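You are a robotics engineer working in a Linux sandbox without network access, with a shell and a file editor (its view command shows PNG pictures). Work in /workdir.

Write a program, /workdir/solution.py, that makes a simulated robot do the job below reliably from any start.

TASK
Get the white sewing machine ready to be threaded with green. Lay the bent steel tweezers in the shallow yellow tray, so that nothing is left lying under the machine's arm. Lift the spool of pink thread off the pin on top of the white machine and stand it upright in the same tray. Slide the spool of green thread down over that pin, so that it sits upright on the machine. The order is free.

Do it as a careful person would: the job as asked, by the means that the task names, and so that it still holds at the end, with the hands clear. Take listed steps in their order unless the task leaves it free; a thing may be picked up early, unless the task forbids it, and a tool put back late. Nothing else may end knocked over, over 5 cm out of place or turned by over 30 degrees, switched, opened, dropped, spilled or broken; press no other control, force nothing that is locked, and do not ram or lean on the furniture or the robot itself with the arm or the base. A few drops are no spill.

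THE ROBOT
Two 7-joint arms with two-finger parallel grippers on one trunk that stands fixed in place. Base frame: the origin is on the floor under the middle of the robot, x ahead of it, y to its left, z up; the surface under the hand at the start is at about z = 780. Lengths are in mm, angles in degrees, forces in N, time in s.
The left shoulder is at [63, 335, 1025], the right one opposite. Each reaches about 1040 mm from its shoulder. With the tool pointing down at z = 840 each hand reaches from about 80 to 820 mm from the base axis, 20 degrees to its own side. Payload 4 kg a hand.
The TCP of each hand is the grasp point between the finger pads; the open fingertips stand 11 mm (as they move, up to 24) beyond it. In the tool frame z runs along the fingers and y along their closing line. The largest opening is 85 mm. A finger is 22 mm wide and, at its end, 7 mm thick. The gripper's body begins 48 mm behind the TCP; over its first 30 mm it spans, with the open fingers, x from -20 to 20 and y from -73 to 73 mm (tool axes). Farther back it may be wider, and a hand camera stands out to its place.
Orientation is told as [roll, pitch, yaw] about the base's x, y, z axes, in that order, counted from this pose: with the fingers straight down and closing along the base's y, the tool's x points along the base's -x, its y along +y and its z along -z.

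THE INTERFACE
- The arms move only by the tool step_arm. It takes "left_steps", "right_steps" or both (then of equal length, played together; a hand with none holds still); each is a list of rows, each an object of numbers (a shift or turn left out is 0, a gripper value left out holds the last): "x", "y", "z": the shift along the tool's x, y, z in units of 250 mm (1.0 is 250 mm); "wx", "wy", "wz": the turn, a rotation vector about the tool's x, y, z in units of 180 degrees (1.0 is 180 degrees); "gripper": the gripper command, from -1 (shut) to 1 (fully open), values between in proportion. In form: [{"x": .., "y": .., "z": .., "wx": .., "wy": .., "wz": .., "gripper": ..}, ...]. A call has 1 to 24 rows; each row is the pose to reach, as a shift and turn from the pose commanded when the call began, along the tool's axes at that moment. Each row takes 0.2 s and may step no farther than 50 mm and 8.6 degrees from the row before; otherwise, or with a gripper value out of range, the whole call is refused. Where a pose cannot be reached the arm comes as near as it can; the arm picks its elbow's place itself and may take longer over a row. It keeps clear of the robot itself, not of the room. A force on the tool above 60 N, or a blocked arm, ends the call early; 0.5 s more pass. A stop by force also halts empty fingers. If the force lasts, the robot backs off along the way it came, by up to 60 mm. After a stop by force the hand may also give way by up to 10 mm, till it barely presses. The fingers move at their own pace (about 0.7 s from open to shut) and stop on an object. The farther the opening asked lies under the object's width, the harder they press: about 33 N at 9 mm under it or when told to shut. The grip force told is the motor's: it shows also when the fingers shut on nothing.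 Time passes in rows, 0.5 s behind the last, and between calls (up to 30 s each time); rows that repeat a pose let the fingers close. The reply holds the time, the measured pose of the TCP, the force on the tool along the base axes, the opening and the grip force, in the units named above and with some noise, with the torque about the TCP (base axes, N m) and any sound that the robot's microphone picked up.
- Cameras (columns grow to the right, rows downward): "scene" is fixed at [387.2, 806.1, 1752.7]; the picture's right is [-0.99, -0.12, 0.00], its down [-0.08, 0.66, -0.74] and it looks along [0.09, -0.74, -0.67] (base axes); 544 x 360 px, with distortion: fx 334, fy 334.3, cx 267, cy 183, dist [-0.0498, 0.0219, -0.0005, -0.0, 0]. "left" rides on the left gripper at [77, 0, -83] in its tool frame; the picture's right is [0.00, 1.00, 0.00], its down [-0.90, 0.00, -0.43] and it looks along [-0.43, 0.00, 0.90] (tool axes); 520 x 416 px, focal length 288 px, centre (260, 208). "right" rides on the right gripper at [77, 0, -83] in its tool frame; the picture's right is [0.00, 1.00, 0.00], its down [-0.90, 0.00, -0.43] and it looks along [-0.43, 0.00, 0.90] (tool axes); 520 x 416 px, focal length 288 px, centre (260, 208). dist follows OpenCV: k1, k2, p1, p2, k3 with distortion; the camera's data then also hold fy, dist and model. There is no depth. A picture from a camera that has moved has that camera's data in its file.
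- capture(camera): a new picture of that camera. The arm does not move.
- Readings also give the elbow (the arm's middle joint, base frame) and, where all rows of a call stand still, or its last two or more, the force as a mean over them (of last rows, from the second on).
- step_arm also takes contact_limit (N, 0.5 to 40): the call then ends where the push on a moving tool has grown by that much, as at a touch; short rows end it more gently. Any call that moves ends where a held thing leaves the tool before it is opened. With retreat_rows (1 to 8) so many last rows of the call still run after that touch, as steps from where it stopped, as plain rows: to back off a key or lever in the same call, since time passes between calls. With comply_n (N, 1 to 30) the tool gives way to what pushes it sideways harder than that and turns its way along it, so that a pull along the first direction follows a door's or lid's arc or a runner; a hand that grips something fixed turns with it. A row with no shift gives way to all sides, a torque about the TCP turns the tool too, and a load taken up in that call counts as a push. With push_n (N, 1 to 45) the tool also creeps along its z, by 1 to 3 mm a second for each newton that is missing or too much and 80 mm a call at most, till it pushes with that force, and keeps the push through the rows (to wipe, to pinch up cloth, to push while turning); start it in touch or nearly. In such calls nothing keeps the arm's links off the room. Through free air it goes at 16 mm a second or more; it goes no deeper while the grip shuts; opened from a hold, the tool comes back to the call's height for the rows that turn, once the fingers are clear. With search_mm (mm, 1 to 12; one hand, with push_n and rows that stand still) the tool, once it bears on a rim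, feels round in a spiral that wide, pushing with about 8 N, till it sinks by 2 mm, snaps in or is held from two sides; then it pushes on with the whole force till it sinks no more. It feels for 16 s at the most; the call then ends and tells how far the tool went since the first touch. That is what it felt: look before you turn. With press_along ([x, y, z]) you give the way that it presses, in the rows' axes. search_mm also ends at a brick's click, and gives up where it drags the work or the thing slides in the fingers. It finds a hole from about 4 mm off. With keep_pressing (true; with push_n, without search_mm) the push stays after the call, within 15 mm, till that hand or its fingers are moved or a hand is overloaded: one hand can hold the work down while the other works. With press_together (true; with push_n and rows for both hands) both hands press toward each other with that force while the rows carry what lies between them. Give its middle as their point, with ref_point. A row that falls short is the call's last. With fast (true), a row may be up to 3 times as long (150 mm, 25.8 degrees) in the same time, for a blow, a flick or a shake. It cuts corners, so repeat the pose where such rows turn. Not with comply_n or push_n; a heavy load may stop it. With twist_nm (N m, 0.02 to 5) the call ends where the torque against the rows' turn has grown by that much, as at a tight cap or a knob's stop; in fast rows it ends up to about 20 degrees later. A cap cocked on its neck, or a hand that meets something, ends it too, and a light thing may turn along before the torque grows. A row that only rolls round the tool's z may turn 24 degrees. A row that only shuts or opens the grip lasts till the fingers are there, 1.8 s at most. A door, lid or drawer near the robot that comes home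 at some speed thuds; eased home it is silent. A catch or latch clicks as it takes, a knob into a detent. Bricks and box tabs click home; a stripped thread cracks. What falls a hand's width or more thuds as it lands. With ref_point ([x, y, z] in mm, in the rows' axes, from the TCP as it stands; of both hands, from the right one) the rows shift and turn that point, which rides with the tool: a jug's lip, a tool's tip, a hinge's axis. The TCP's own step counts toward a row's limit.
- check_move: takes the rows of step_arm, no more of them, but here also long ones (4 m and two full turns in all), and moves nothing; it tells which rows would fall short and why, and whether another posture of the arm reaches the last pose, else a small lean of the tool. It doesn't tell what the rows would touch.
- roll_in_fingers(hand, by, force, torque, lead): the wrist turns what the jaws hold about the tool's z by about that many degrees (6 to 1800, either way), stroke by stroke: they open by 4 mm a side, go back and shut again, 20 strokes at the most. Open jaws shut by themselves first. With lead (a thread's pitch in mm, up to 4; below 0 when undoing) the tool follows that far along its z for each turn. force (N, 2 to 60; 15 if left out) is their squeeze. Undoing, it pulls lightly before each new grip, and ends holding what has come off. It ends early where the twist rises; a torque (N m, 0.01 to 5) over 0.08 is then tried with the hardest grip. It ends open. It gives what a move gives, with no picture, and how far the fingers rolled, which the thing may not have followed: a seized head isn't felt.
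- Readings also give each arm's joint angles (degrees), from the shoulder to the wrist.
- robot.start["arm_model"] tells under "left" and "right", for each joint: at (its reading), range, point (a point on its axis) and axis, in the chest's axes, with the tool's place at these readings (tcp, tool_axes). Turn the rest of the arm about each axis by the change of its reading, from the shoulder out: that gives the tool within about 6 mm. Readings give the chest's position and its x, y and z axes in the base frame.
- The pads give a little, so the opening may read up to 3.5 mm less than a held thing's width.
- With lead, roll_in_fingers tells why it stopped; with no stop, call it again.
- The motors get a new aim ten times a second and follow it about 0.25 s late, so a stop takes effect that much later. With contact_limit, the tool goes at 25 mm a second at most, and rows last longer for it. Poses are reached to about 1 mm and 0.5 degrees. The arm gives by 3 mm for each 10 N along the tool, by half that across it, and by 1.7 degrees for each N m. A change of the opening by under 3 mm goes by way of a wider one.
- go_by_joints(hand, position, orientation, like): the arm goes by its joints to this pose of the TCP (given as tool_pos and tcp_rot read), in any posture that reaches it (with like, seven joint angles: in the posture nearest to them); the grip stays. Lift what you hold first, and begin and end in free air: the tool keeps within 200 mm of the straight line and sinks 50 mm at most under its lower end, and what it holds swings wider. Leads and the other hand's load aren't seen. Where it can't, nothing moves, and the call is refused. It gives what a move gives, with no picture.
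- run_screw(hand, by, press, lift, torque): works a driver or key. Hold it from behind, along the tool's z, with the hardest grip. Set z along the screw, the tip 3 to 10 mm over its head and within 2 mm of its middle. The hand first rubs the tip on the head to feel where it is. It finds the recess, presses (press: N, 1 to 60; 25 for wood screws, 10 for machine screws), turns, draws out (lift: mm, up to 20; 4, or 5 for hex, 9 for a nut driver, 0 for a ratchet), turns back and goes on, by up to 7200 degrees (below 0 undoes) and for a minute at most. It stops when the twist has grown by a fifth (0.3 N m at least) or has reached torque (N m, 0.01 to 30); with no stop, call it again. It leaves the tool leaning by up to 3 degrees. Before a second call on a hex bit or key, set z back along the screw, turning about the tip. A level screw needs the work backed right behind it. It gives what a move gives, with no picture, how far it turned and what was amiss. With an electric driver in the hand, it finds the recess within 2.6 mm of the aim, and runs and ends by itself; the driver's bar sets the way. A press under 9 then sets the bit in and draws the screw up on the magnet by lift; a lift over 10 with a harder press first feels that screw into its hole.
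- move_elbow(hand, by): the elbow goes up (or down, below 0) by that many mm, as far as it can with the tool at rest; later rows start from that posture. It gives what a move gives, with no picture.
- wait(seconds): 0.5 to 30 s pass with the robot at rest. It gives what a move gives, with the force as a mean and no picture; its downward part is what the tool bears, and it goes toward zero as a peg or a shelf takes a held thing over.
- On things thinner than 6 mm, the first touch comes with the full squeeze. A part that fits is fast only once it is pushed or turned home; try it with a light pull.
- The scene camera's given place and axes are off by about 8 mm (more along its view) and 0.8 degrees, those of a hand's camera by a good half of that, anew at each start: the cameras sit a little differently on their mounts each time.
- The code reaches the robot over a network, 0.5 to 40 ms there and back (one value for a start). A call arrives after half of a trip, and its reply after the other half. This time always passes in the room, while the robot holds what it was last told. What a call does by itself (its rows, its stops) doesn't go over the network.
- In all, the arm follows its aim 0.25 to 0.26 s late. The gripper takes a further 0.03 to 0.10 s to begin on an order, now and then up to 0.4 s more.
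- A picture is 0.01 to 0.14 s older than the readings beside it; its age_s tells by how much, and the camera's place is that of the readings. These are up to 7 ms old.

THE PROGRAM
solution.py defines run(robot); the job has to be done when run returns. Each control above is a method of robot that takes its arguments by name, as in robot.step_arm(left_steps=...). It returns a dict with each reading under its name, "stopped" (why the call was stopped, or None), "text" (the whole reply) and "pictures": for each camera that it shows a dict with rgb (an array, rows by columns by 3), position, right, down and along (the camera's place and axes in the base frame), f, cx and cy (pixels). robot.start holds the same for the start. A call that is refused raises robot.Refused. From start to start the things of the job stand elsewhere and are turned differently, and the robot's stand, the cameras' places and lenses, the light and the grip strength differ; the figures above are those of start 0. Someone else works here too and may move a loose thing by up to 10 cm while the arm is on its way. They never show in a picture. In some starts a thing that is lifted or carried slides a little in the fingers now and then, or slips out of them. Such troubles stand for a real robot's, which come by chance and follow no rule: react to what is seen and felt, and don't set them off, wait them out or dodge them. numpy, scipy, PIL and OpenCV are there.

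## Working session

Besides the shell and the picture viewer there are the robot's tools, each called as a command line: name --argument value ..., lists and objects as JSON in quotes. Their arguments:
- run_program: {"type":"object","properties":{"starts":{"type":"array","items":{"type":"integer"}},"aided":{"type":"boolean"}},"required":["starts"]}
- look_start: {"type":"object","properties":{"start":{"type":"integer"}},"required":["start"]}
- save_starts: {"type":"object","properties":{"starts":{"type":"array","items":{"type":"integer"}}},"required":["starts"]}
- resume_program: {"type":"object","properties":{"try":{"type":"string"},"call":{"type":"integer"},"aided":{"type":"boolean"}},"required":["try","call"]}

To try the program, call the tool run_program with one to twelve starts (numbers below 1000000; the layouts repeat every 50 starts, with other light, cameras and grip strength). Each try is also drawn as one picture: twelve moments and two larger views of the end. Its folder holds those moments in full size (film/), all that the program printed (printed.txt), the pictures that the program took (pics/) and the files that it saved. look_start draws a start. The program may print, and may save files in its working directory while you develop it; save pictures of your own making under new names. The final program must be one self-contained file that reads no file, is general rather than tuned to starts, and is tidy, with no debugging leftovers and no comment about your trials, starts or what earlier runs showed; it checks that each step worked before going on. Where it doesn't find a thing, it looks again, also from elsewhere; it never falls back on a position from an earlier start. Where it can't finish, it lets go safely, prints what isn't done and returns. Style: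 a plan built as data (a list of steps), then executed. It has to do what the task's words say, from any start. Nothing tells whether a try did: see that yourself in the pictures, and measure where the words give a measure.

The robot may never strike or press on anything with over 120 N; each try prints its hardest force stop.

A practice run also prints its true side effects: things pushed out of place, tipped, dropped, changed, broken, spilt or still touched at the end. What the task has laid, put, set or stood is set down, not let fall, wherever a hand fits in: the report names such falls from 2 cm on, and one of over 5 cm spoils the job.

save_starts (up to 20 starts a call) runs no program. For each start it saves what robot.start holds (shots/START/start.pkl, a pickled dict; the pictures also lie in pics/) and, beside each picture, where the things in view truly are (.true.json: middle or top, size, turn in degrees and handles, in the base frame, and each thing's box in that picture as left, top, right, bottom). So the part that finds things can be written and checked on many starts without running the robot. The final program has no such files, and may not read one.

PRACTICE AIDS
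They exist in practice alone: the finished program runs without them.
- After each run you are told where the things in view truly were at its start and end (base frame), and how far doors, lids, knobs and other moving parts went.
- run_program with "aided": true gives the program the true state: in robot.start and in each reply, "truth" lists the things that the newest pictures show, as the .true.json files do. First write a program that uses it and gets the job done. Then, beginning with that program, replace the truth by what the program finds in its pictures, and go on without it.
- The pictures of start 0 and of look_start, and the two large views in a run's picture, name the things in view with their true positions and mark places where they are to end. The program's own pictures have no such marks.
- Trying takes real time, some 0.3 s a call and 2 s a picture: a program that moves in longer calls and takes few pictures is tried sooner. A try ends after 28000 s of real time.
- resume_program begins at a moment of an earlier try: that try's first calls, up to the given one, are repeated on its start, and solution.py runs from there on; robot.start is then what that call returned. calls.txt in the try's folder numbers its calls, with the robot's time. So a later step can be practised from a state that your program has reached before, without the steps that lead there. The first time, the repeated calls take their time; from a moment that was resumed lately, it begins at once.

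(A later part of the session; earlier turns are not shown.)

```bash
cd /workdir; cat dev/a_head.py dev/b_arm.py
```

```text
"""Get the white sewing machine ready to be threaded with green.

The right arm does the work and finds everything with its own camera; the left arm stands aside.
Lengths are in mm, angles in degrees, places in the base frame unless a name says otherwise.
"""
import contextlib
import copy
import functools
import itertools
import warnings
from collections import namedtuple

import cv2
import numpy as np
from scipy.spatial.transform import Rotation as Rot

UP = np.array([0.0, 0.0, 1.0])
TOOL_AT_ZERO = np.diag([-1.0, 1.0, -1.0])
CAMERA_IN_TOOL = np.array([77.0, 0.0, -83.0])
CAMERA_TILT = 25.5
PAD_GREY = np.array([0.98, 1.0, 1.07])      # the colour of the finger pads' edges in white light

# Sizes of the things and the heights of what they rest on.
TABLE, BED, PIN_FOOT, PIN_LENGTH = 780.0, 859.0, 1071.0, 47.0
SPOOL_HEIGHT, SPOOL_RADIUS = 43.0, 14.0
SPOOLS = {"pink spool": "pink", "green spool": "green"}
TWEEZERS_LENGTH = 128.0
THINNEST = {"tweezers": 0.7, "pink spool": 20, "green spool": 20}     # under these openings the fingers are empty
TRAY_FLOOR, TRAY_RIM = 782.0, 798.0
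TRAY_OUTER, TRAY_INNER = np.array([65.0, 45.0]), np.array([61.0, 41.0])

# The machine as rounded boxes (low corner, high corner, rounding); origin under the pin, x to its back.
MACHINE = [
    ([-120, -64, 700], [10, 272, BED], 12),     # bed
    ([-96, -62, 700], [30, 58, 1069], 16),      # pillar
    ([-63, 0, 985], [20, 272, 1063], 8),        # arm
    ([-56, 138, 935], [20, 272, 1063], 8),      # head
    ([-32, 186, 850], [8, 216, 950], 2),        # needle and presser foot
    ([-118, -32, 880], [-80, 26, 1040], 10),    # dials and reverse lever
    ([-75, -85, 960], [5, -50, 1040], 10),      # handwheel
    ([-54, -2, 1060], [-38, 36, 1088], 3),      # bobbin winder
    ([-62, 125, 1055], [10, 215, 1082], 5),     # tension dial and thread guides
]
BOBBIN_MARK = np.array([-55.0, 204.5, 0.0])     # the red spot under the bobbin's cover
SURROUNDINGS = [
    ([90, -70, 700], [330, 340, 1125], 10),         # second machine
    ([130, -2000, 0], [900, 2000, 2500], 0),        # wall, shelf and what stands before them
    ([-240, -275, 700], [-100, -175, 815], 5),      # pedal
    ([-330, -2000, 700], [330, -380, 930], 10),     # iron
    ([-105, 400, 700], [-40, 550, 792], 2),         # brush
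    ([0, 472, 700], [330, 2000, 796], 2),           # bobbins
    ([58, 415, 700], [330, 2000, 815], 2),          # boxes
    ([-105, 760, 700], [330, 2000, 870], 10),       # small wares
]
# Where the loose end of the pink thread, hanging from its spool, could catch on the machine.
THREAD_END = 170.0
SNAG_ZONE = [([-120, -85, 700], [30, 272, PIN_FOOT + THREAD_END], 10)]
# The part of the table where loose things are looked for.
WORK_AREA = [([-506, -380, 0], [120, 600, 2000], 0)]
# The table top and the robot's own uprights, in the base frame.
FIXTURES = [
    ([-2000, -2000, 0], [2000, 2000, TABLE], 0),
    ([-300, -110, 0], [-20, 110, 2000], 50),
    ([0, -395, 0], [125, -270, 950], 55),
]
LEFT_SHOULDER = [([0, 270, 0], [125, 395, 1120], 55)]
UNEXPLORED = [([150, -2000, 0], [2000, 2000, 1130], 0)]


class Failure(Exception):
    """A step that could not be done."""


# ---------------------------------------------------------------- geometry

def heading(yaw):
    return np.array([np.cos(np.radians(yaw)), np.sin(np.radians(yaw)), 0.0])


def yaw_of(direction):
    return float(np.degrees(np.arctan2(direction[1], direction[0])))


def unit(vector):
    return vector / np.linalg.norm(vector, axis=-1, keepdims=True)


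def about_z(yaw):
    return np.column_stack([heading(yaw), heading(yaw + 90), UP])


def at_height(point, z):
    return np.array([point[0], point[1], z], float)


def wrapped(angle, period=360):
    return (angle + period / 2) % period - period / 2


def aim(yaw, dip):
    """Tool axes for fingers that point along yaw, dip under the horizon, close level and have the camera on top."""
    cos, sin = np.cos(np.radians(dip)), np.sin(np.radians(dip))
    x, z = heading(yaw) * sin + UP * cos, heading(yaw) * cos - UP * sin
    return np.column_stack([x, np.cross(z, x), z])


def viewpoint(target, yaw, dip, distance):
    """The tool pose whose camera sees target along yaw, dip under the horizon, a little above the picture's middle."""
    rot = aim(yaw, dip - CAMERA_TILT + 7)
    return target - aim(yaw, dip)[:, 2] * distance - rot @ CAMERA_IN_TOOL, rot


def apart(poses, others):
    """How unlike two lists of poses are; a degree counts as 3 mm."""
    return max(np.linalg.norm(pos - other) + 3 * np.degrees(Rot.from_matrix(rot.T @ turned).magnitude())
               for (pos, rot), (other, turned) in zip(poses, others))


def fingertip_reach(gap):
    """How far the fingertips stand beyond the TCP; they swing forward as they shut."""
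    return np.sqrt(57.5 ** 2 - (gap / 2 - 5.5) ** 2) - 33


def block(*spans, n=3):
    return list(itertools.product(*[np.linspace(a, b, n) for a, b in spans]))


@functools.lru_cache
def hand_points(gap):
    """Points on the outside of the hand, in the tool frame."""
    tip, points = fingertip_reach(gap), []
    for side in (1, -1):
        points += [(x, side * y, z) for x in (-11, 11) for y in (gap / 2, gap / 2 + 7)
                   for z in np.linspace(tip, tip - 37, 7)]
        points += [(x, side * y, tip) for x in (-4, 4) for y in (gap / 2, gap / 2 + 7)]
        points += [(x, side * ((gap / 2 + 32) * (1 - t) + 68 * t), (tip - 51) * (1 - t) - 78 * t)
                   for x in (-13.5, 13.5) for t in np.linspace(0, 1, 6)]
        points += block((-13.5, 13.5), (side * 30, side * 62), (-80, -90), n=2)
        points += block((-20, 20), (side * 13, side * (gap / 2 + 14)), (tip - 44, -80))
    points += block((-35, -63), (-17, 17), (-77, -120), n=2)
    points += [(-63, y, z) for y in np.linspace(-17, 17, 5) for z in (-77, -84, -91, -100)]
    points += block((40, 85), (-45, 45), (-135, -165))
    points += [(x, y, z) for y in (-14, 14) for x, z in ((63, -90), (89, -78), (101, -104), (75, -116))]
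    points += [(45 * np.cos(a), 45 * np.sin(a), z) for z in (-100, -140, -180) for a in np.arange(12) * np.pi / 6]
    return np.array(points, float)


def placed_boxes(boxes, origin=(0, 0, 0), yaw=0):
    return [(np.array(origin, float), about_z(yaw), np.add(low, r), np.subtract(high, r), r) for low, high, r in boxes]


def clearance(boxes, points):
    """Distance from each point to the nearest box, below zero inside one."""
    nearest = np.full(points.shape[:-1], np.inf)
    for origin, axes, low, high, rounding in boxes:
        local = (points - origin) @ axes
        out = np.maximum(low - local, local - high)
        distance = np.linalg.norm(np.maximum(out, 0), axis=-1) + np.minimum(out.max(-1), 0) - rounding
        nearest = np.minimum(nearest, distance)
    return nearest


def least_clearance(boxes, points, enough):
    """The least distance between any point and any box, or enough if it is more."""
    low, high = points.reshape(-1, 3).min(axis=0), points.reshape(-1, 3).max(axis=0)
    near = [box for box in boxes if clearance([box], (low + high) / 2) < np.linalg.norm(high - low) / 2 + enough]
    return min(enough, clearance(near, points).min())


def hidden(boxes, eye, points):
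    """Whether a box stands between the eye and each point."""
    blocked = np.zeros(points.shape[:-1], bool)
    for origin, axes, low, high, rounding in boxes:
        start, way = (eye - origin) @ axes, (points - eye) @ axes + 1e-9
        one, other = (low - rounding - start) / way, (high + rounding - start) / way
        enter, leave = np.minimum(one, other).max(-1), np.maximum(one, other).min(-1)
        blocked |= (enter < leave) & (enter < 1) & (leave > 0)
    return blocked


# ---------------------------------------------------------------- the arm

class Kinematics:
    """Forward and inverse kinematics of one arm, for many postures at once."""

    def __init__(self, start, side):
        model, chest = start["arm_model"][side], np.array(start["chest position"])
        self.at = np.array(model["at"])
        self.low, self.high = np.array(model["range"]).T
        self.axis = np.array(model["axis"]) / np.linalg.norm(model["axis"], axis=1, keepdims=True)
        self.point = np.array(model["point"]) + chest
        self.tcp = np.array(model["tcp"]) + chest
        self.tool = Rot.from_matrix(np.array(model["tool_axes"]).T).as_matrix()

    def forward(self, q):
        """TCP, tool axes, joint points and Jacobian (lengths in units of 300 mm)."""
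        q = np.atleast_2d(q)
        rot, shift = np.tile(np.eye(3), (len(q), 1, 1)), np.zeros((len(q), 3))
        points, axes = [], []
        for j in range(7):
            points.append(rot @ self.point[j] + shift)
            axes.append(rot @ self.axis[j])
            angle, cross = np.radians(q[:, j] - self.at[j])[:, None, None], np.cross(np.eye(3), self.axis[j])
            rot = rot @ (np.eye(3) + np.sin(angle) * cross + (1 - np.cos(angle)) * (cross @ cross))
            shift = points[-1] - rot @ self.point[j]
        tcp, points, axes = rot @ self.tcp + shift, np.stack(points, 1), np.stack(axes, 1)
        return tcp, rot @ self.tool, points, np.concatenate([np.cross(axes, tcp[:, None] - points) / 300, axes], 2)

    def solve(self, pos, rot, q, rounds):
        """Postures near q that reach the poses, and which of them do."""
        for _ in range(rounds):
            tcp, tool, _, jac = self.forward(q)
            error = np.hstack([(pos - tcp) / 300, Rot.from_matrix(rot @ tool.transpose(0, 2, 1)).as_rotvec()])
            normal = jac.transpose(0, 2, 1) @ jac + 2e-3 * np.eye(6)
            step = (jac @ np.linalg.solve(normal, error[..., None]))[..., 0]
            step /= np.maximum(1, np.abs(step).max(1, keepdims=True) / 0.4)
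            q = np.clip(q + np.degrees(step), self.low + 1, self.high - 1)
        return q, np.linalg.norm(error, axis=1) < 0.005

    def link_points(self, q):
        """Points along the middle of the upper arm, the forearm and the wrist."""
        tcp, tool, points, _ = self.forward(q)
        chain = [points[:, 1], points[:, 3], points[:, 5], tcp - 190 * tool[:, :, 2]]
        return np.stack([a + (b - a) * t for a, b in zip(chain, chain[1:]) for t in np.linspace(0.2, 1, 5)], 1)

    def strain(self, q):
        """A cost that grows near the joints' limits and near singular postures."""
        margin = np.minimum(q - self.low, self.high - q)
        weakest = np.linalg.svd(self.forward(q)[3], compute_uv=False)[:, -1]
        return (np.maximum(0, 1 - margin / 20) ** 2).sum(1) * 60 + np.maximum(0, 1 - weakest / 0.2) ** 2 * 30


class Arm:
    """One arm: planned moves by its joints, straight moves of the tool, and the fingers."""
    LINK_RADIUS = 52

    def __init__(self, robot, side, obstacles):
        self.robot, self.side, self.obstacles = robot, side, obstacles
        self.kinematics = Kinematics(robot.start, side)
        self.random = np.random.default_rng(0)
        self.reply = robot.start
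        self.pos, self.rot = self.measured()    # the pose that is commanded
        self.load = []                          # points on what the hand holds, in the tool frame

    def reading(self, name):
        return np.array(self.reply[f"{self.side}_{name}"], float)

    def measured(self):
        turn = Rot.from_euler("xyz", self.reading("tcp_rot"), degrees=True)
        return self.reading("tool_pos"), turn.as_matrix() @ TOOL_AT_ZERO

    @property
    def gap(self):
        return float(self.reading("finger_gap"))

    def step(self, rows, **options):
        self.reply = self.robot.step_arm(**{f"{self.side}_steps": rows}, **options)
        if self.reply["stopped"]:
            self.pos, self.rot = self.measured()
        return not self.reply["stopped"]

    def line(self, pos, rot=None, stride=25, **options):
        """Move the tool straight to a pose; False if it was stopped on the way."""
        rot = self.rot if rot is None else rot
        while True:
            shift = self.rot.T @ (pos - self.pos)
            turn = Rot.from_matrix(self.rot.T @ rot).as_rotvec(degrees=True)
            count = int(max(np.linalg.norm(shift) / stride, np.linalg.norm(turn) / 5)) + 1
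            shares = np.arange(1, min(count, 24) + 1) / count
            rows = [dict(zip(("x", "y", "z", "wx", "wy", "wz"), (np.r_[shift / 250, turn / 180] * s).tolist()))
                    for s in shares]
            if not self.step(rows, **options):
                return False
            self.pos = self.pos + self.rot @ shift * shares[-1]
            self.rot = self.rot @ Rot.from_rotvec(turn * shares[-1], degrees=True).as_matrix()
            if count <= 24:
                return True

    def rest(self):
        self.reply = self.robot.wait(seconds=0.5)

    def trim(self):
        """Take out what is left between the commanded and the measured pose."""
        wanted = self.pos, self.rot
        self.rest()
        self.pos, self.rot = self.measured()
        self.line(*wanted)

    def grip(self, *gaps):
        """Move the fingers through these openings."""
        self.step([{"gripper": float(np.clip(gap / 42.5 - 1, -1, 1))} for gap in gaps])

    def link_clearance(self, q):
        points = self.kinematics.link_points(q)
        tcp, tool, joints, _ = self.kinematics.forward(q)
        hand = tcp[:, None] - tool[:, None, :, 2] * np.array([0, 60, 120])[:, None]
        upper = np.concatenate([joints[:, 1:2], points[:, :4]], 1)
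        own = np.linalg.norm(hand[:, :, None] - upper[:, None], axis=-1).min((1, 2)) - 160
        return np.minimum(own, clearance(self.obstacles(), points[:, 1:]).min(1) - self.LINK_RADIUS)

    def postures(self, options):
        """For options (cost, poses) the postures from which the poses can be passed in turn, cheapest first."""
        if not options:
            return []
        kin, now = self.kinematics, self.reading("joint angles")
        each = int(np.clip(1500 // len(options), 8, 60))
        owner = np.repeat(np.arange(len(options)), each)
        easy = np.array([0, 45, 0, 95, 0, 0, 0])
        q = easy + self.random.normal(size=(len(owner), 7)) * [45, 20, 35, 25, 50, 40, 60]
        q[::each] = now
        cost, first = np.array([option[0] for option in options], float)[owner], None
        strain = np.zeros(len(owner))
        for k in range(len(options[0][1])):
            pos, rot = (np.array([option[1][k][i] for option in options])[owner] for i in (0, 1))
            before = q
            q, good = kin.solve(pos, rot, q, 20 if k else 45)
            first = first if k else q
            room = self.link_clearance(q)
            good &= (room > 15) & (np.minimum(q - kin.low, kin.high - q).min(1) > 4)
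            if k:
                good &= np.abs(q - before).max(1) < 50
            strain = np.maximum(strain, kin.strain(q) + np.maximum(0, 70 - room) * 0.5)
            owner, q, first, cost, strain = (a[good] for a in (owner, q, first, cost, strain))
            if not len(owner):
                return []
        cost += strain + np.abs(first - now).max(1) * 0.1 + np.abs(first - easy) @ [0.03, 0.1, 0.08, 0, 0.06, 0, 0.06]
        return [(owner[i], first[i]) for i in np.argsort(cost)]

    def room(self, q):
        """The least room round the arm, the hand and what it may hold, in each posture."""
        tcp, tool, _, _ = self.kinematics.forward(q)
        points = tcp[:, None] + np.vstack([hand_points(self.gap)[::2], *self.load]) @ tool.transpose(0, 2, 1)
        return np.minimum(self.link_clearance(q), clearance(self.obstacles(), points).min(1))

    def is_free(self, *postures):
        """Whether the way keeps 35 mm of room; near its two ends it may be as tight as they are."""
        legs = [np.linspace(a, b, int(np.abs(b - a).max() / 2) + 2) for a, b in zip(postures, postures[1:])]
        room = self.room(np.vstack(legs))
        steps = np.arange(len(room))
        needed = np.minimum(35, np.minimum(room[0] - 2 + steps, room[-1] - 2 + steps[::-1]))
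        return bool((room >= needed).all())

    def route(self, goal):
        """Postures that lead to the goal with room to spare, or None."""
        now = self.reading("joint angles")
        if self.is_free(now, goal):
            return [goal]
        share = self.random.uniform(0, 1, (600, 1))
        vias = now + (goal - now) * share + self.random.normal(size=(600, 7)) * self.random.uniform(4, 30, (600, 1))
        vias = np.clip(vias, self.kinematics.low + 5, self.kinematics.high - 5)
        vias = vias[self.room(vias) > 60]
        length = np.linalg.norm(vias - now, axis=1) + np.linalg.norm(vias - goal, axis=1)
        firsts, lasts = [], []
        for via in vias[np.argsort(length)]:
            outward, onward = self.is_free(now, via), self.is_free(via, goal)
            pairs = [[via, last] for last in lasts if outward] + [[first, via] for first in firsts if onward]
            for way in [[via]] * (outward and onward) + pairs[:6]:
                if self.is_free(now, *way, goal):
                    return [*way, goal]
            firsts += [via] * outward
            lasts += [via] * onward
        return None

    def swing(self, goal, pose=None):
        """Go straight in joint space, in pieces short enough for the robot to take them as they are."""
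        now = self.reading("joint angles")
        tcp = self.kinematics.forward(np.linspace(now, goal, 21))[0]
        bulge = np.linalg.norm(tcp - np.linspace(tcp[0], tcp[-1], 21), axis=1).max()
        if bulge > 110 or tcp[:, 2].min() < min(tcp[0, 2], tcp[-1, 2]) - 30:
            return self.swing((now + goal) / 2) and self.swing(goal, pose)
        pos, rot = pose or [a[0] for a in self.kinematics.forward(goal)[:2]]
        with warnings.catch_warnings():
            warnings.simplefilter("ignore")
            angles = Rot.from_matrix(rot @ TOOL_AT_ZERO).as_euler("xyz", degrees=True)
        try:
            self.reply = self.robot.go_by_joints(hand=self.side, position=pos.tolist(), orientation=angles.tolist(),
                                                 like=goal.tolist())
        except self.robot.Refused:
            return False
        self.pos, self.rot = self.measured() if self.reply["stopped"] else (pos, rot)
        return not self.reply["stopped"]

    def travel(self, options):
        """Go to the first pose of the best option (cost, poses, ...) that can be carried out, and return it."""
        ranked = self.postures(options)
        for index, goal in [ranked[k * k] for k in range(12) if k * k < len(ranked)]:
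            route, before = self.route(goal), self.reply
            if route and all(self.swing(via) for via in route[:-1]) and self.swing(goal, options[index][1][0]):
                return options[index]
            if self.reply is not before and self.reply["stopped"]:
                break
        return None
```

```bash
cd /workdir; cat dev/c_see.py
```

```text
# ---------------------------------------------------------------- pictures

Outline = namedtuple("Outline", "pixels normals tinted shown")


class View:
    """A picture of the hand camera. mount corrects its place in the tool frame and its roll, gains its colour cast."""
    GLARE = 0.45    # pixels by which what is bright spills over an edge

    def __init__(self, picture, gap, mount=(0, 0, 0, 0), gains=1):
        self.rgb = np.minimum(picture["rgb"] * gains, 255).astype(np.float32)
        self.white = cv2.GaussianBlur(self.rgb.min(axis=2), (0, 0), 0.6)
        red, green, blue = cv2.GaussianBlur(self.rgb, (0, 0), 0.8).transpose(2, 0, 1)
        greenness, pinkness = 5 * (green - np.maximum(red, blue)) + 30, 1.5 * (red - green) - 10
        self.plain = 200 - np.clip(np.maximum(greenness, pinkness), 0, 200)
        self.focal, self.centre = picture["f"], np.array([picture["cx"], picture["cy"]]) - 0.5
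        self.gap = gap
        self.given_axes = np.column_stack([picture["right"], picture["down"], picture["along"]])
        tilt = heading(CAMERA_TILT)
        self.tool_rot = self.given_axes @ np.array([[0, 1, 0], [-tilt[0], 0, -tilt[1]], [-tilt[1], 0, tilt[0]]])
        self.tool_pos = np.array(picture["position"]) - self.tool_rot @ CAMERA_IN_TOOL
        self.set_mount(mount)
        self.clear = np.ones(self.white.shape, np.float32)

    def set_mount(self, mount):
        self.position = self.from_tool(CAMERA_IN_TOOL + mount[:3])
        self.axes = self.given_axes @ about_z(mount[3])

    def from_tool(self, points):
        return self.tool_pos + np.asarray(points, float) @ self.tool_rot.T

    def project(self, points):
        local = (np.asarray(points, float) - self.position) @ self.axes
        return self.centre + self.focal * local[..., :2] / np.maximum(local[..., 2:], 1)

    def on_plane(self, pixels, z):
        """Where the rays through the pixels meet a level plane; far away for those that miss it."""
        flat = (np.asarray(pixels, float) - self.centre) / self.focal
        rays = np.concatenate([flat, np.ones_like(flat[..., :1])], -1) @ self.axes.T
        length = (z - self.position[2]) / rays[..., 2:]
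        return self.position + rays * np.where(length > 0, length, 1e5)

    def sample(self, image, pixels):
        return cv2.remap(image, pixels.astype(np.float32), None, cv2.INTER_LINEAR, borderValue=0)

    def hide(self, points):
        """Leave out the part of the picture that these points enclose."""
        hull = cv2.convexHull(np.round(self.project(points)).astype(np.int32))
        cv2.fillConvexPoly(self.clear, hull, 0)

    def hide_hand(self):
        half, tip = self.gap / 2, fingertip_reach(self.gap)
        for side in (1, -1):
            pad = block((-11, 11), (half - 0.5, half + 7.5), (tip + 0.5, tip - 38), n=2)
            pad += block((-8, 8), (half, half + 16), (tip - 4, tip - 38), n=2)
            links = block((-14, 14), (half + 6, half + 40), (tip - 38, tip - 50), n=2)
            links += block((-20, 20), (half + 4, half + 20), (tip - 38, tip - 50), n=2)
            links += block((-20, 20), (5, 80), (-72, -80), n=2)
            for part in (pad, links):
                self.hide(self.from_tool(np.array(part) * [1, side, 1]))
        self.hide(self.from_tool(block((-32, 32), (-40, 40), (-66, -80), n=2)))

    def trace(self, points, tangents, darker, tinted=False, shown=True):
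        """Points on edges as pixels, each with a normal toward the darker or, if tinted, more coloured side."""
        pixels = self.project(points)
        along = unit(self.project(points + 0.1 * tangents) - pixels + 1e-9)
        normals = along[:, ::-1] * [1, -1]
        toward = np.sum((self.project(points + 0.1 * darker) - pixels) * normals, axis=1, keepdims=True)
        return Outline(pixels, normals * np.where(toward < 0, -1, 1), tinted, shown)

    def edges(self, outline, reach):
        """How far along each normal the nearest fall in brightness lies, if there is one, and if it is in view."""
        offsets = np.arange(-reach - 1, reach + 1.1, 0.5)
        places = outline.pixels[:, None] + offsets[:, None] * outline.normals[:, None]
        tinted = np.reshape(outline.tinted, (-1, 1))
        profile = np.where(tinted, self.sample(self.plain, places), self.sample(self.white, places))
        fall = (profile[:, :-2] - profile[:, 2:]) / (profile.mean(axis=1, keepdims=True) + 40)
        best = 1 + np.argmax((fall * np.exp(-0.5 * (offsets[1:-1] / reach) ** 2))[:, 1:-1], axis=1)
        before, peak, after = (fall[np.arange(len(fall)), best + k] for k in (-1, 0, 1))
        between = np.clip((after - before) / np.maximum(2 * (2 * peak - before - after), 1e-6), -1, 1)
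        either_side = places[:, len(offsets) // 2 + np.array([-2, 2])]
        seen = outline.shown & (self.sample(self.clear, either_side).min(axis=1) > 0.99)
        return offsets[best + 1] + between / 2 - self.GLARE, seen & (peak > 0.04), seen


def support(view, outline, values, reach):
    """The share of an outline's visible points that lie on an edge, and how many are visible."""
    offset, found, seen = view.edges(outline(values), reach)
    return float(np.sum(found * np.exp(-2 * (offset / reach) ** 2)) / max(seen.sum(), 1)), float(seen.mean())


def fit_outline(view, outline, guesses, spread, reach=4, least_seen=0.5):
    """Move the most promising guesses, within spread, till the outline lies on edges; the best (support, values)."""
    def rated(values, reach):
        share, seen = support(view, outline, values, reach)
        return share * min(1, seen / least_seen), values

    def refined(guess):
        free = np.diag(spread)[:, np.array(spread) > 0]
        moved = np.zeros(free.shape[1])
        for span in (reach, reach, 3, 2, 2, 2):
            now = outline(guess + free @ moved)
            offset, found, _ = view.edges(now, span)
            nudged = [outline(guess + free @ moved + step * 0.01) for step in free.T]
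            slopes = np.column_stack([np.sum((other.pixels - now.pixels) * now.normals, 1) * 100 for other in nudged])
            weights = found / (1 + (2.5 * offset / span) ** 2)
            moved += np.linalg.solve((slopes.T * weights) @ slopes + np.eye(len(moved)),
                                     (slopes.T * weights) @ offset - moved)
        return rated(guess + free @ moved, 2)

    ranked = sorted((rated(np.array(guess, float), reach) for guess in guesses), key=lambda item: -item[0])
    return max((refined(guess) for _, guess in ranked[:4]), key=lambda item: item[0], default=(0, None))


def segment(start, end, darker, count):
    """A straight edge as rows of point, tangent and direction to its darker side."""
    start, end = np.array(start, float), np.array(end, float)
    return np.hstack([np.linspace(start, end, count), np.tile(np.r_[unit(end - start), darker], (count, 1))])


def finger_outline(view, mount):
    half, tip = view.gap / 2, fingertip_reach(view.gap)
    edges = np.vstack([segment((-11, half, tip - 7), (-11, half, tip - 35), (1, 1, 0), 14),
                       segment((-5, half - 0.2, tip), (5, half - 0.2, tip), (0, 1, -1), 8),
                       segment((10, half + 1.5, tip - 1.5), (10, half + 5.5, tip - 1.5), (0, 0, -1), 8),
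                       segment((11, half + 6.6, tip - 3), (11, half + 6.6, tip - 7), (0, -1, 0), 5),
                       segment((-11, half + 1, tip - 37.3), (-11, half + 5, tip - 37.3), (0, 0, 1), 6)])
    edges = np.vstack([edges, edges * ([1, -1, 1] * 3)])
    moved = copy.copy(view)
    moved.set_mount(mount)
    return moved.trace(view.from_tool(edges[:, :3]), edges[:, 3:6] @ view.tool_rot.T, edges[:, 6:] @ view.tool_rot.T)


def spool_outline(view, middle, axis):
    """The hole and the rim of the end that faces the camera, and the border of the thread."""
    sight = view.position - middle
    axis = unit(axis) * (1 if sight @ axis >= 0 else -1)
    near = unit(sight - axis * (sight @ axis))
    side = np.cross(axis, near)

    def arc(height, radius, first, last, count, darker):
        angles = np.radians(np.linspace(first, last, count))[:, None]
        out = near * np.cos(angles) + side * np.sin(angles)
        points = middle + axis * height + out * radius
        return np.hstack([points, np.cross(axis, out), out * darker[0] + axis * darker[1]])

    top, rim, thread = SPOOL_HEIGHT / 2, SPOOL_RADIUS - 0.3, SPOOL_RADIUS - 1
    grazing = heading(np.degrees(np.arccos(min(1, thread / (sight @ near + 1e-6)))))
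    end = np.vstack([arc(top, 3.5, 0, 330, 12, (-1, 0)), arc(top, rim, 110, 250, 10, (1, 0)),
                     arc(top - 1.2, rim, -60, 60, 14, (1, -1))])
    body = [arc(2.7 - top, thread, -60, 60, 14, (0, 1))]
    for out in (near * grazing[0] + side * grazing[1] * sign for sign in (1, -1)):
        body.append(segment(middle + out * thread + axis * (5 - top), middle + out * thread + axis * 4, -out, 7))
    edges = np.vstack([end, *body])
    on_body, points = np.arange(len(edges)) >= len(end), edges[:, :3] - middle
    past_end = points + (sight - points) * ((top - points @ axis) / ((sight - points) @ axis + 1e-6))[:, None]
    shown = ~on_body | (np.linalg.norm(past_end - axis * top, axis=1) > rim + 0.5)
    return view.trace(edges[:, :3], edges[:, 3:6], edges[:, 6:], on_body, shown)


def tray_outline(view, x, y, yaw):
    """The tray's silhouette: the foot of the walls that face the camera, and the rim of the others."""
    middle, edges = np.array([x, y, 0]), []
    for k in range(4):
        out, along = heading(yaw + 90 * k), heading(yaw + 90 * k + 90)
        wall = middle + out * TRAY_OUTER[k % 2]
        wall += UP * TABLE if (view.position - wall) @ out > 0 else UP * TRAY_RIM - out * 0.8
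        half = along * (TRAY_OUTER[1 - k % 2] - 4)
        edges.append(segment(wall - half, wall + half, -out, 20))
    edges = np.vstack(edges)
    return view.trace(edges[:, :3], edges[:, 3:6], edges[:, 6:])
```

```bash
cd /workdir; cat dev/d_find.py
```

```text
# ---------------------------------------------------------------- finding things

class Thing(namedtuple("Thing", "middle axis")):
    """Where a thing is, and the way its long axis points."""

    @property
    def yaw(self):
        return yaw_of(self.axis)

    def moved(self, shift, rot):
        return type(self)(shift + rot @ self.middle, rot @ self.axis)

    def relative_to(self, shift, rot):
        return self.moved(-rot.T @ shift, rot.T)

    def along(self, *distances):
        return self.middle + np.array(distances)[:, None] * self.axis

    def boxes(self):
        return placed_boxes(self.shape, self.middle, self.yaw)


class Spool(Thing):
    """Its axis points to its top, the end with the label."""

    @property
    def upright(self):
        return self.axis[2] > 0.9

    @property
    def lying(self):
        return abs(self.axis[2]) < 0.7

    @property
    def shape(self):
        half = np.roll([SPOOL_HEIGHT / 2, SPOOL_RADIUS, SPOOL_RADIUS], 0 if self.lying else 2)
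        return [(-half, half, 5)]

    def points(self):
        return np.vstack([self.along(-22, 0, 22) + side for side in block((-12, 12), (-14, 14), (-12, 12), n=2)])


class Tweezers(Thing):
    shape = [([-TWEEZERS_LENGTH / 2, -4, -4], [TWEEZERS_LENGTH / 2, 4, 7], 2)]

    def points(self):
        return self.along(*np.linspace(-TWEEZERS_LENGTH / 2, TWEEZERS_LENGTH / 2, 17))


class Tray(Thing):
    """Its middle is that of its floor."""
    shape = [([61, -45, -20], [65, 45, 16], 0), ([-65, -45, -20], [-61, 45, 16], 0),
             ([-65, 41, -20], [65, 45, 16], 0), ([-65, -45, -20], [65, -41, 16], 0)]

    def inside(self, points):
        """How far inside the walls each point lies."""
        return (TRAY_INNER - np.abs((points - self.middle) @ about_z(self.yaw))[..., :2]).min(axis=-1)

    def diagonals(self):
        return [self.yaw + turn for turn in (33, -33, 147, -147)]


def colour_mask(view, colour, paleness=0.7):
    red, green, blue = cv2.GaussianBlur(view.rgb, (0, 0), 0.8).transpose(2, 0, 1)
    if colour == "pink":
        mask = (red > 1.6 * green + 8) & (blue > 0.75 * green) & (blue < red)
    elif colour == "green":
        mask = (green > 1.04 * red + 1) & (green > 1.15 * blue + 1) & (2 * green > 1.17 * (red + blue)) & (red < 130)
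    else:
        mask = (blue < paleness * green) & (red > 0.92 * green) & (red < 1.45 * green) & (green > 30)
    return (mask & (view.clear > 0)).astype(np.uint8)


def blobs(mask, least):
    """The pixels of each patch of a mask."""
    count, labels, stats, _ = cv2.connectedComponentsWithStats(mask)
    return [np.argwhere(labels == k)[:, ::-1] for k in range(1, count) if stats[k, cv2.CC_STAT_AREA] >= least]


def find_mount(view):
    """How the camera sits on the hand, from the outline of the fingertips: roughly first, then closely."""
    mount, outline = np.zeros(4), functools.partial(finger_outline, view)
    for across, along, count, reach in ((15, 24, 9, 12), (3, 6, 7, 4)):
        shifts = block((-across, across), (-across, across), (-along, along), n=count)
        shifts = shifts @ (view.given_axes.T @ view.tool_rot)
        share, mount = fit_outline(view, outline, mount + np.c_[shifts, np.zeros(len(shifts))], [5, 5, 5, 0.5], reach)
    return mount if share > 0.6 else None


def find_gains(view):
    """The factors that take out the picture's colour cast, from the grey edges of the finger pads."""
    half, tip = view.gap / 2, fingertip_reach(view.gap)
    edge = np.array(block((11, 11), (half + 2, half + 5), (tip - 8, tip - 32), n=7))
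    grey = np.median(view.sample(view.rgb, view.project(view.from_tool([edge, edge * [1, -1, 1]]))), axis=(0, 1))
    return PAD_GREY * grey[1] / grey


def find_facing(view, pin):
    """How the machine is turned, from where the bobbin's red spot lies round its pin."""
    yaws, sizes = np.arange(-45, 45, 0.3), np.arange(0.94, 1.06, 0.005)
    points = at_height(pin, BED) + np.array([[about_z(yaw) @ BOBBIN_MARK * size for yaw in yaws] for size in sizes])
    red, green, _ = cv2.GaussianBlur(view.rgb, (0, 0), 0.8).transpose(2, 0, 1)
    redness = view.sample(view.clear * (red - green) / (red + green + 40), view.project(points))
    spots = (cv2.GaussianBlur(redness, (0, 0), 1.5) - cv2.GaussianBlur(redness, (0, 0), 6)).max(axis=0)
    return float(yaws[spots.argmax()]) if spots.max() > 0.04 else None


def thread_share(view, mask, spool):
    """How much of the thread that faces the camera has the colour."""
    sight = view.position - spool.middle
    axis = spool.axis * np.sign(sight @ spool.axis)
    near = unit(sight - axis * (sight @ axis))
    points = [spool.middle + 13 * (near * np.cos(a) + np.cross(axis, near) * np.sin(a)) + axis * height
              for a in np.linspace(-0.6, 0.6, 7) for height in np.linspace(-12, 4, 7)]
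    return float(view.sample(mask.astype(np.float32), view.project(points)[None]).mean())


def hole_depth(view, end, axis):
    """How much darker than its surroundings the middle of a spool's end is; None where that end does not show."""
    sight = unit(view.position - end)
    one = unit(np.cross(axis, sight))
    ring = np.array([one * x + np.cross(axis, one) * y for x, y, _ in map(heading, range(0, 360, 30))])
    centres = end + np.vstack([ring * radius for radius in (0, 1.5, 3)])[:, None]
    hole, label = (view.project(centres + ring * radius) for radius in (1.5, 6.5))
    if sight @ axis < 0.3 or view.sample(view.clear, hole).min() < 0.99:
        return None
    inner, outer = (view.sample(view.white, pixels) + 5 for pixels in (hole, label))
    return 1 - (inner.mean(axis=1) / np.percentile(outer, 25, axis=1)).min()


def top_first(view, spool, expected):
    """The spool with its axis toward the end that has the hole; the expected way where no end shows."""
    axis = spool.axis * np.sign((view.position - spool.middle) @ spool.axis)
    depth = hole_depth(view, spool.middle + axis * SPOOL_HEIGHT / 2, axis)
    return spool._replace(axis=axis if (axis @ expected >= 0 if depth is None else depth > 0.15) else -axis)


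def find_spools(view, colour, levels, rests, expected=UP):
    """Spools of a colour that stand or lie on one of the levels, best first; rests(point, level) says where."""
    def outline(values):
        return spool_outline(view, values[:3], values[3:])

    mask, found = colour_mask(view, colour), []
    for pixels, level in itertools.product(blobs(mask, 8), levels):
        places = [view.on_plane(pixels.mean(axis=0), level + height) for height in (14, 0, 7, 21)]
        pixel = np.linalg.norm(places[0] - view.position) / view.focal
        if not rests(places[0], level) or not 50 < len(pixels) * pixel ** 2 < 2600:
            continue
        starts = [([np.r_[place[:2], level + SPOOL_HEIGHT / 2, UP] for place in places], [10, 10, 0.3, 0, 0, 0])]
        starts += [([np.r_[places[0] + heading(yaw + turn) * shift, heading(yaw + turn)] for turn in (0, 15, 30, 45)
                     for shift in range(-12, 13, 4)], [10, 10, 0.5, 0.3, 0.3, 0]) for yaw in (0, 60, 120)]
        for guesses, spread in starts:
            share, values = fit_outline(view, outline, guesses, spread, reach=4 + 2 // pixel)
            spool = Spool(values[:3], unit(values[3:]))
            thread = thread_share(view, mask, spool)
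            if min(share, thread) > 0.5:
                found.append((share + thread, spool if level == PIN_FOOT else top_first(view, spool, expected)))
    return [spool for _, spool in sorted(found, key=lambda item: -item[0])]


def find_held_spool(view):
    """The spool between the fingers, in the tool frame. Where no thread shows, it points at the camera."""
    def spool(values):
        end, axis = values[:3], unit(values[3:] if len(values) > 3 else CAMERA_IN_TOOL - values)
        return Spool(end - axis * SPOOL_HEIGHT / 2, axis)

    def outline(values):
        return spool_outline(view, *spool(values).moved(view.tool_pos, view.tool_rot))

    def thread(values):
        whole = outline(values)
        return whole._replace(shown=whole.shown & whole.tinted)

    ends = [(x, 0, z) for x in range(-14, 21, 2) for z in range(-14, 23, 4)]
    share, end = fit_outline(view, outline, ends, [6, 1, 6], reach=5)
    if share < 0.4:
        return None
    guesses = [np.r_[end, aim(0, dip)[2]] for dip in range(-10, 80, 4)]
    _, slanted = fit_outline(view, outline, guesses, [6, 1, 6, 0.2, 0.01, 0.2], reach=6, least_seen=1)
    share, seen = support(view, thread, slanted, 2)
    return spool(slanted if share > (0.22 if seen > 0.25 else 0.55) else end)


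def find_tray(view, last, rests):
    """The tray, also where only a corner of it shows at the place where it was last seen."""
    def outline(values):
        return tray_outline(view, *values)

    def yellow_share(values):
        floor = np.array(block((-58, 58), (-38, 38), (0, 0), n=7)) @ about_z(values[2]).T
        pixels = view.project(at_height(values, TRAY_FLOOR) + floor)[None]
        return view.sample(yellow, pixels).sum() / max(view.sample(view.clear, pixels).sum(), 1)

    def has_walls(values):
        middle, shade = at_height(values, TRAY_FLOOR), []
        for k in range(4):
            out, along = heading(values[2] + 90 * k), heading(values[2] + 90 * k + 90)
            foot = middle + out * TRAY_INNER[k % 2] + along * np.linspace(-30, 30, 9)[:, None]
            wall, floor = view.project(foot + UP * 9)[None], view.project(foot - out * 15)[None]
            seen = view.sample(view.clear, wall) * view.sample(view.clear, floor) > 0.99
            if unit(view.position - foot[4]) @ out < -0.25 and seen.sum() > 2:
                ratio = view.sample(view.rgb, wall)[..., 1] / (view.sample(view.rgb, floor)[..., 1] + 1)
                shade.append(np.percentile(ratio[seen], 30))
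        return min(shade, default=1) < 0.8

    yellow, fits = colour_mask(view, "yellow", 0.82).astype(np.float32), []
    for paleness in (0.6, 0.7, 0.78):
        mask = cv2.morphologyEx(colour_mask(view, "yellow", paleness), cv2.MORPH_CLOSE, np.ones((5, 5)))
        for pixels in blobs(mask, 150):
            middle, size, yaw = cv2.minAreaRect(view.on_plane(pixels, TABLE + 9)[:, :2].astype(np.float32))
            if 50 < min(size) < 125 and 90 < max(size) < 170 and rests(at_height(middle, TABLE), TABLE):
                guesses = [(middle[0] + x, middle[1] + y, yaw + turn + 90 * k) for k in (0, 1) for turn in (0, -6, 6)
                           for x in (0, -7, 7) for y in (0, -7, 7)]
                fits.append(fit_outline(view, outline, guesses, [10, 10, 8], least_seen=0.6))
    fits = [fit for fit in fits if yellow_share(fit[1]) > 0.5 and has_walls(fit[1])]
    if last:
        guesses = [(last.middle[0] + x, last.middle[1] + y, last.yaw) for x in (0, -5, 5) for y in (0, -5, 5)]
        fit = fit_outline(view, outline, guesses, [6, 6, 3], reach=5, least_seen=0.25)
        fits += [fit] if yellow_share(fit[1]) > 0.1 else []
    share, values = max(fits, key=lambda fit: fit[0], default=(0, None))
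    return Tray(at_height(values, TRAY_FLOOR), heading(values[2])) if share > 0.58 else None


def surface_marks(view, points, possible, boxes):
    """How much each point of a level grid stands out from the ground round it, and which are in view."""
    pixels = view.project(points)
    flat = view.sample(view.rgb, pixels)
    ground = cv2.medianBlur(flat.astype(np.uint8), 25).astype(np.float32)
    darker = (ground - flat) / (ground.mean(axis=2, keepdims=True) + 30)
    seen = possible & (view.sample(view.clear, pixels) > 0.99) & (ground.max(axis=2) > 45)
    seen[seen] = ~hidden(boxes, view.position, points[seen]) & ~hidden(boxes, view.position, points[seen] - 3.5 * UP)
    if points[0, 0, 2] > BED:
        contrast = darker.max(axis=2).clip(0)
    else:
        tint, ground_tint = (np.ptp(image, axis=2) / (image.max(axis=2) + 30) for image in (flat, ground))
        contrast = np.abs(darker).max(axis=2) * (tint < ground_tint + 0.1)
    seen = cv2.erode(seen.astype(np.float32), np.ones((5, 5)))
    contrast = cv2.morphologyEx(contrast * seen, cv2.MORPH_CLOSE, np.ones((7, 7)))     # glints leave holes
    return contrast ** 2 / (contrast ** 2 + 0.1 ** 2), seen


def fit_ends(view, tweezers, boxes):
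    """Slide the tweezers along their line to where the picture shows edges that run with it."""
    steps = np.arange(-TWEEZERS_LENGTH / 2 - 40, TWEEZERS_LENGTH / 2 + 40.1, 0.5)
    points = tweezers.along(*steps) + np.arange(-9, 9.1, 0.5)[:, None, None] * np.cross(UP, tweezers.axis)
    pixels = view.project(points)
    strip = cv2.GaussianBlur(np.log(view.sample(view.rgb, pixels) + 30), (0, 0), sigmaX=2.5, sigmaY=1)
    across, along = (np.abs(slope).max(axis=2) for slope in np.gradient(strip, axis=(0, 1)))
    edges = (across - 1.5 * along).clip(0).max(axis=0)
    seen = (view.sample(view.clear, pixels) * ~hidden(boxes, view.position, points)).min(axis=0) > 0.99
    typical = np.percentile(edges * seen, 90) * 0.15 + 0.003
    fits = np.correlate((edges / (edges + typical) - 0.5) * seen, np.ones(int(2 * TWEEZERS_LENGTH) + 1), "valid")
    return Tweezers(tweezers.along(np.flatnonzero(fits > fits.max() - 1.5).mean() / 2 - 40)[0], tweezers.axis)


def find_tweezers(view, around, reach, rests, boxes):
    """The strip of the tweezers' size that stands out most from the level surface round a point, and how clearly."""
    steps = np.arange(-reach, reach + 1.0)
    points = around + np.stack(np.meshgrid(steps, steps, [4.0]), -1)[:, :, 0]
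    possible = rests(points, around[2])
    layers = np.dstack([*surface_marks(view, points, possible, boxes), possible]).astype(np.float32)
    half, best = int(TWEEZERS_LENGTH / 2), (0, None)
    for yaw in np.arange(0, 180, 1.5):
        turn = cv2.getRotationMatrix2D((reach, reach), yaw, 1)
        mark, seen, can = cv2.split(cv2.warpAffine(layers, turn, possible.shape))
        band = cv2.blur(mark, (1, 9))
        ridge = band - np.maximum(np.roll(band, 13, 0), np.roll(band, -13, 0))
        quarter = cv2.blur(np.minimum(ridge, 0.6), (half // 2 + 1, 3))
        before, *parts, after = (np.roll(quarter, shift * half // 4, 1) for shift in (-6, -3, -1, 1, 3, 6))
        score = np.mean(parts, axis=0) + 0.5 * np.minimum(*parts[1:3]) + 0.2 * cv2.blur(ridge, (2 * half + 1, 1))
        score -= 0.5 * np.maximum(before, after).clip(0)
        score *= (cv2.blur(seen, (2 * half + 1, 9)) > 0.6) & (cv2.blur(can, (2 * half + 1, 1)) > 0.9)
        row, column = np.unravel_index(score.argmax(), score.shape)
        if score[row, column] > best[0]:
            middle = around + about_z(yaw) @ [column - reach, row - reach, 4]
            best = float(score[row, column]), Tweezers(middle, heading(yaw))
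    return best
```

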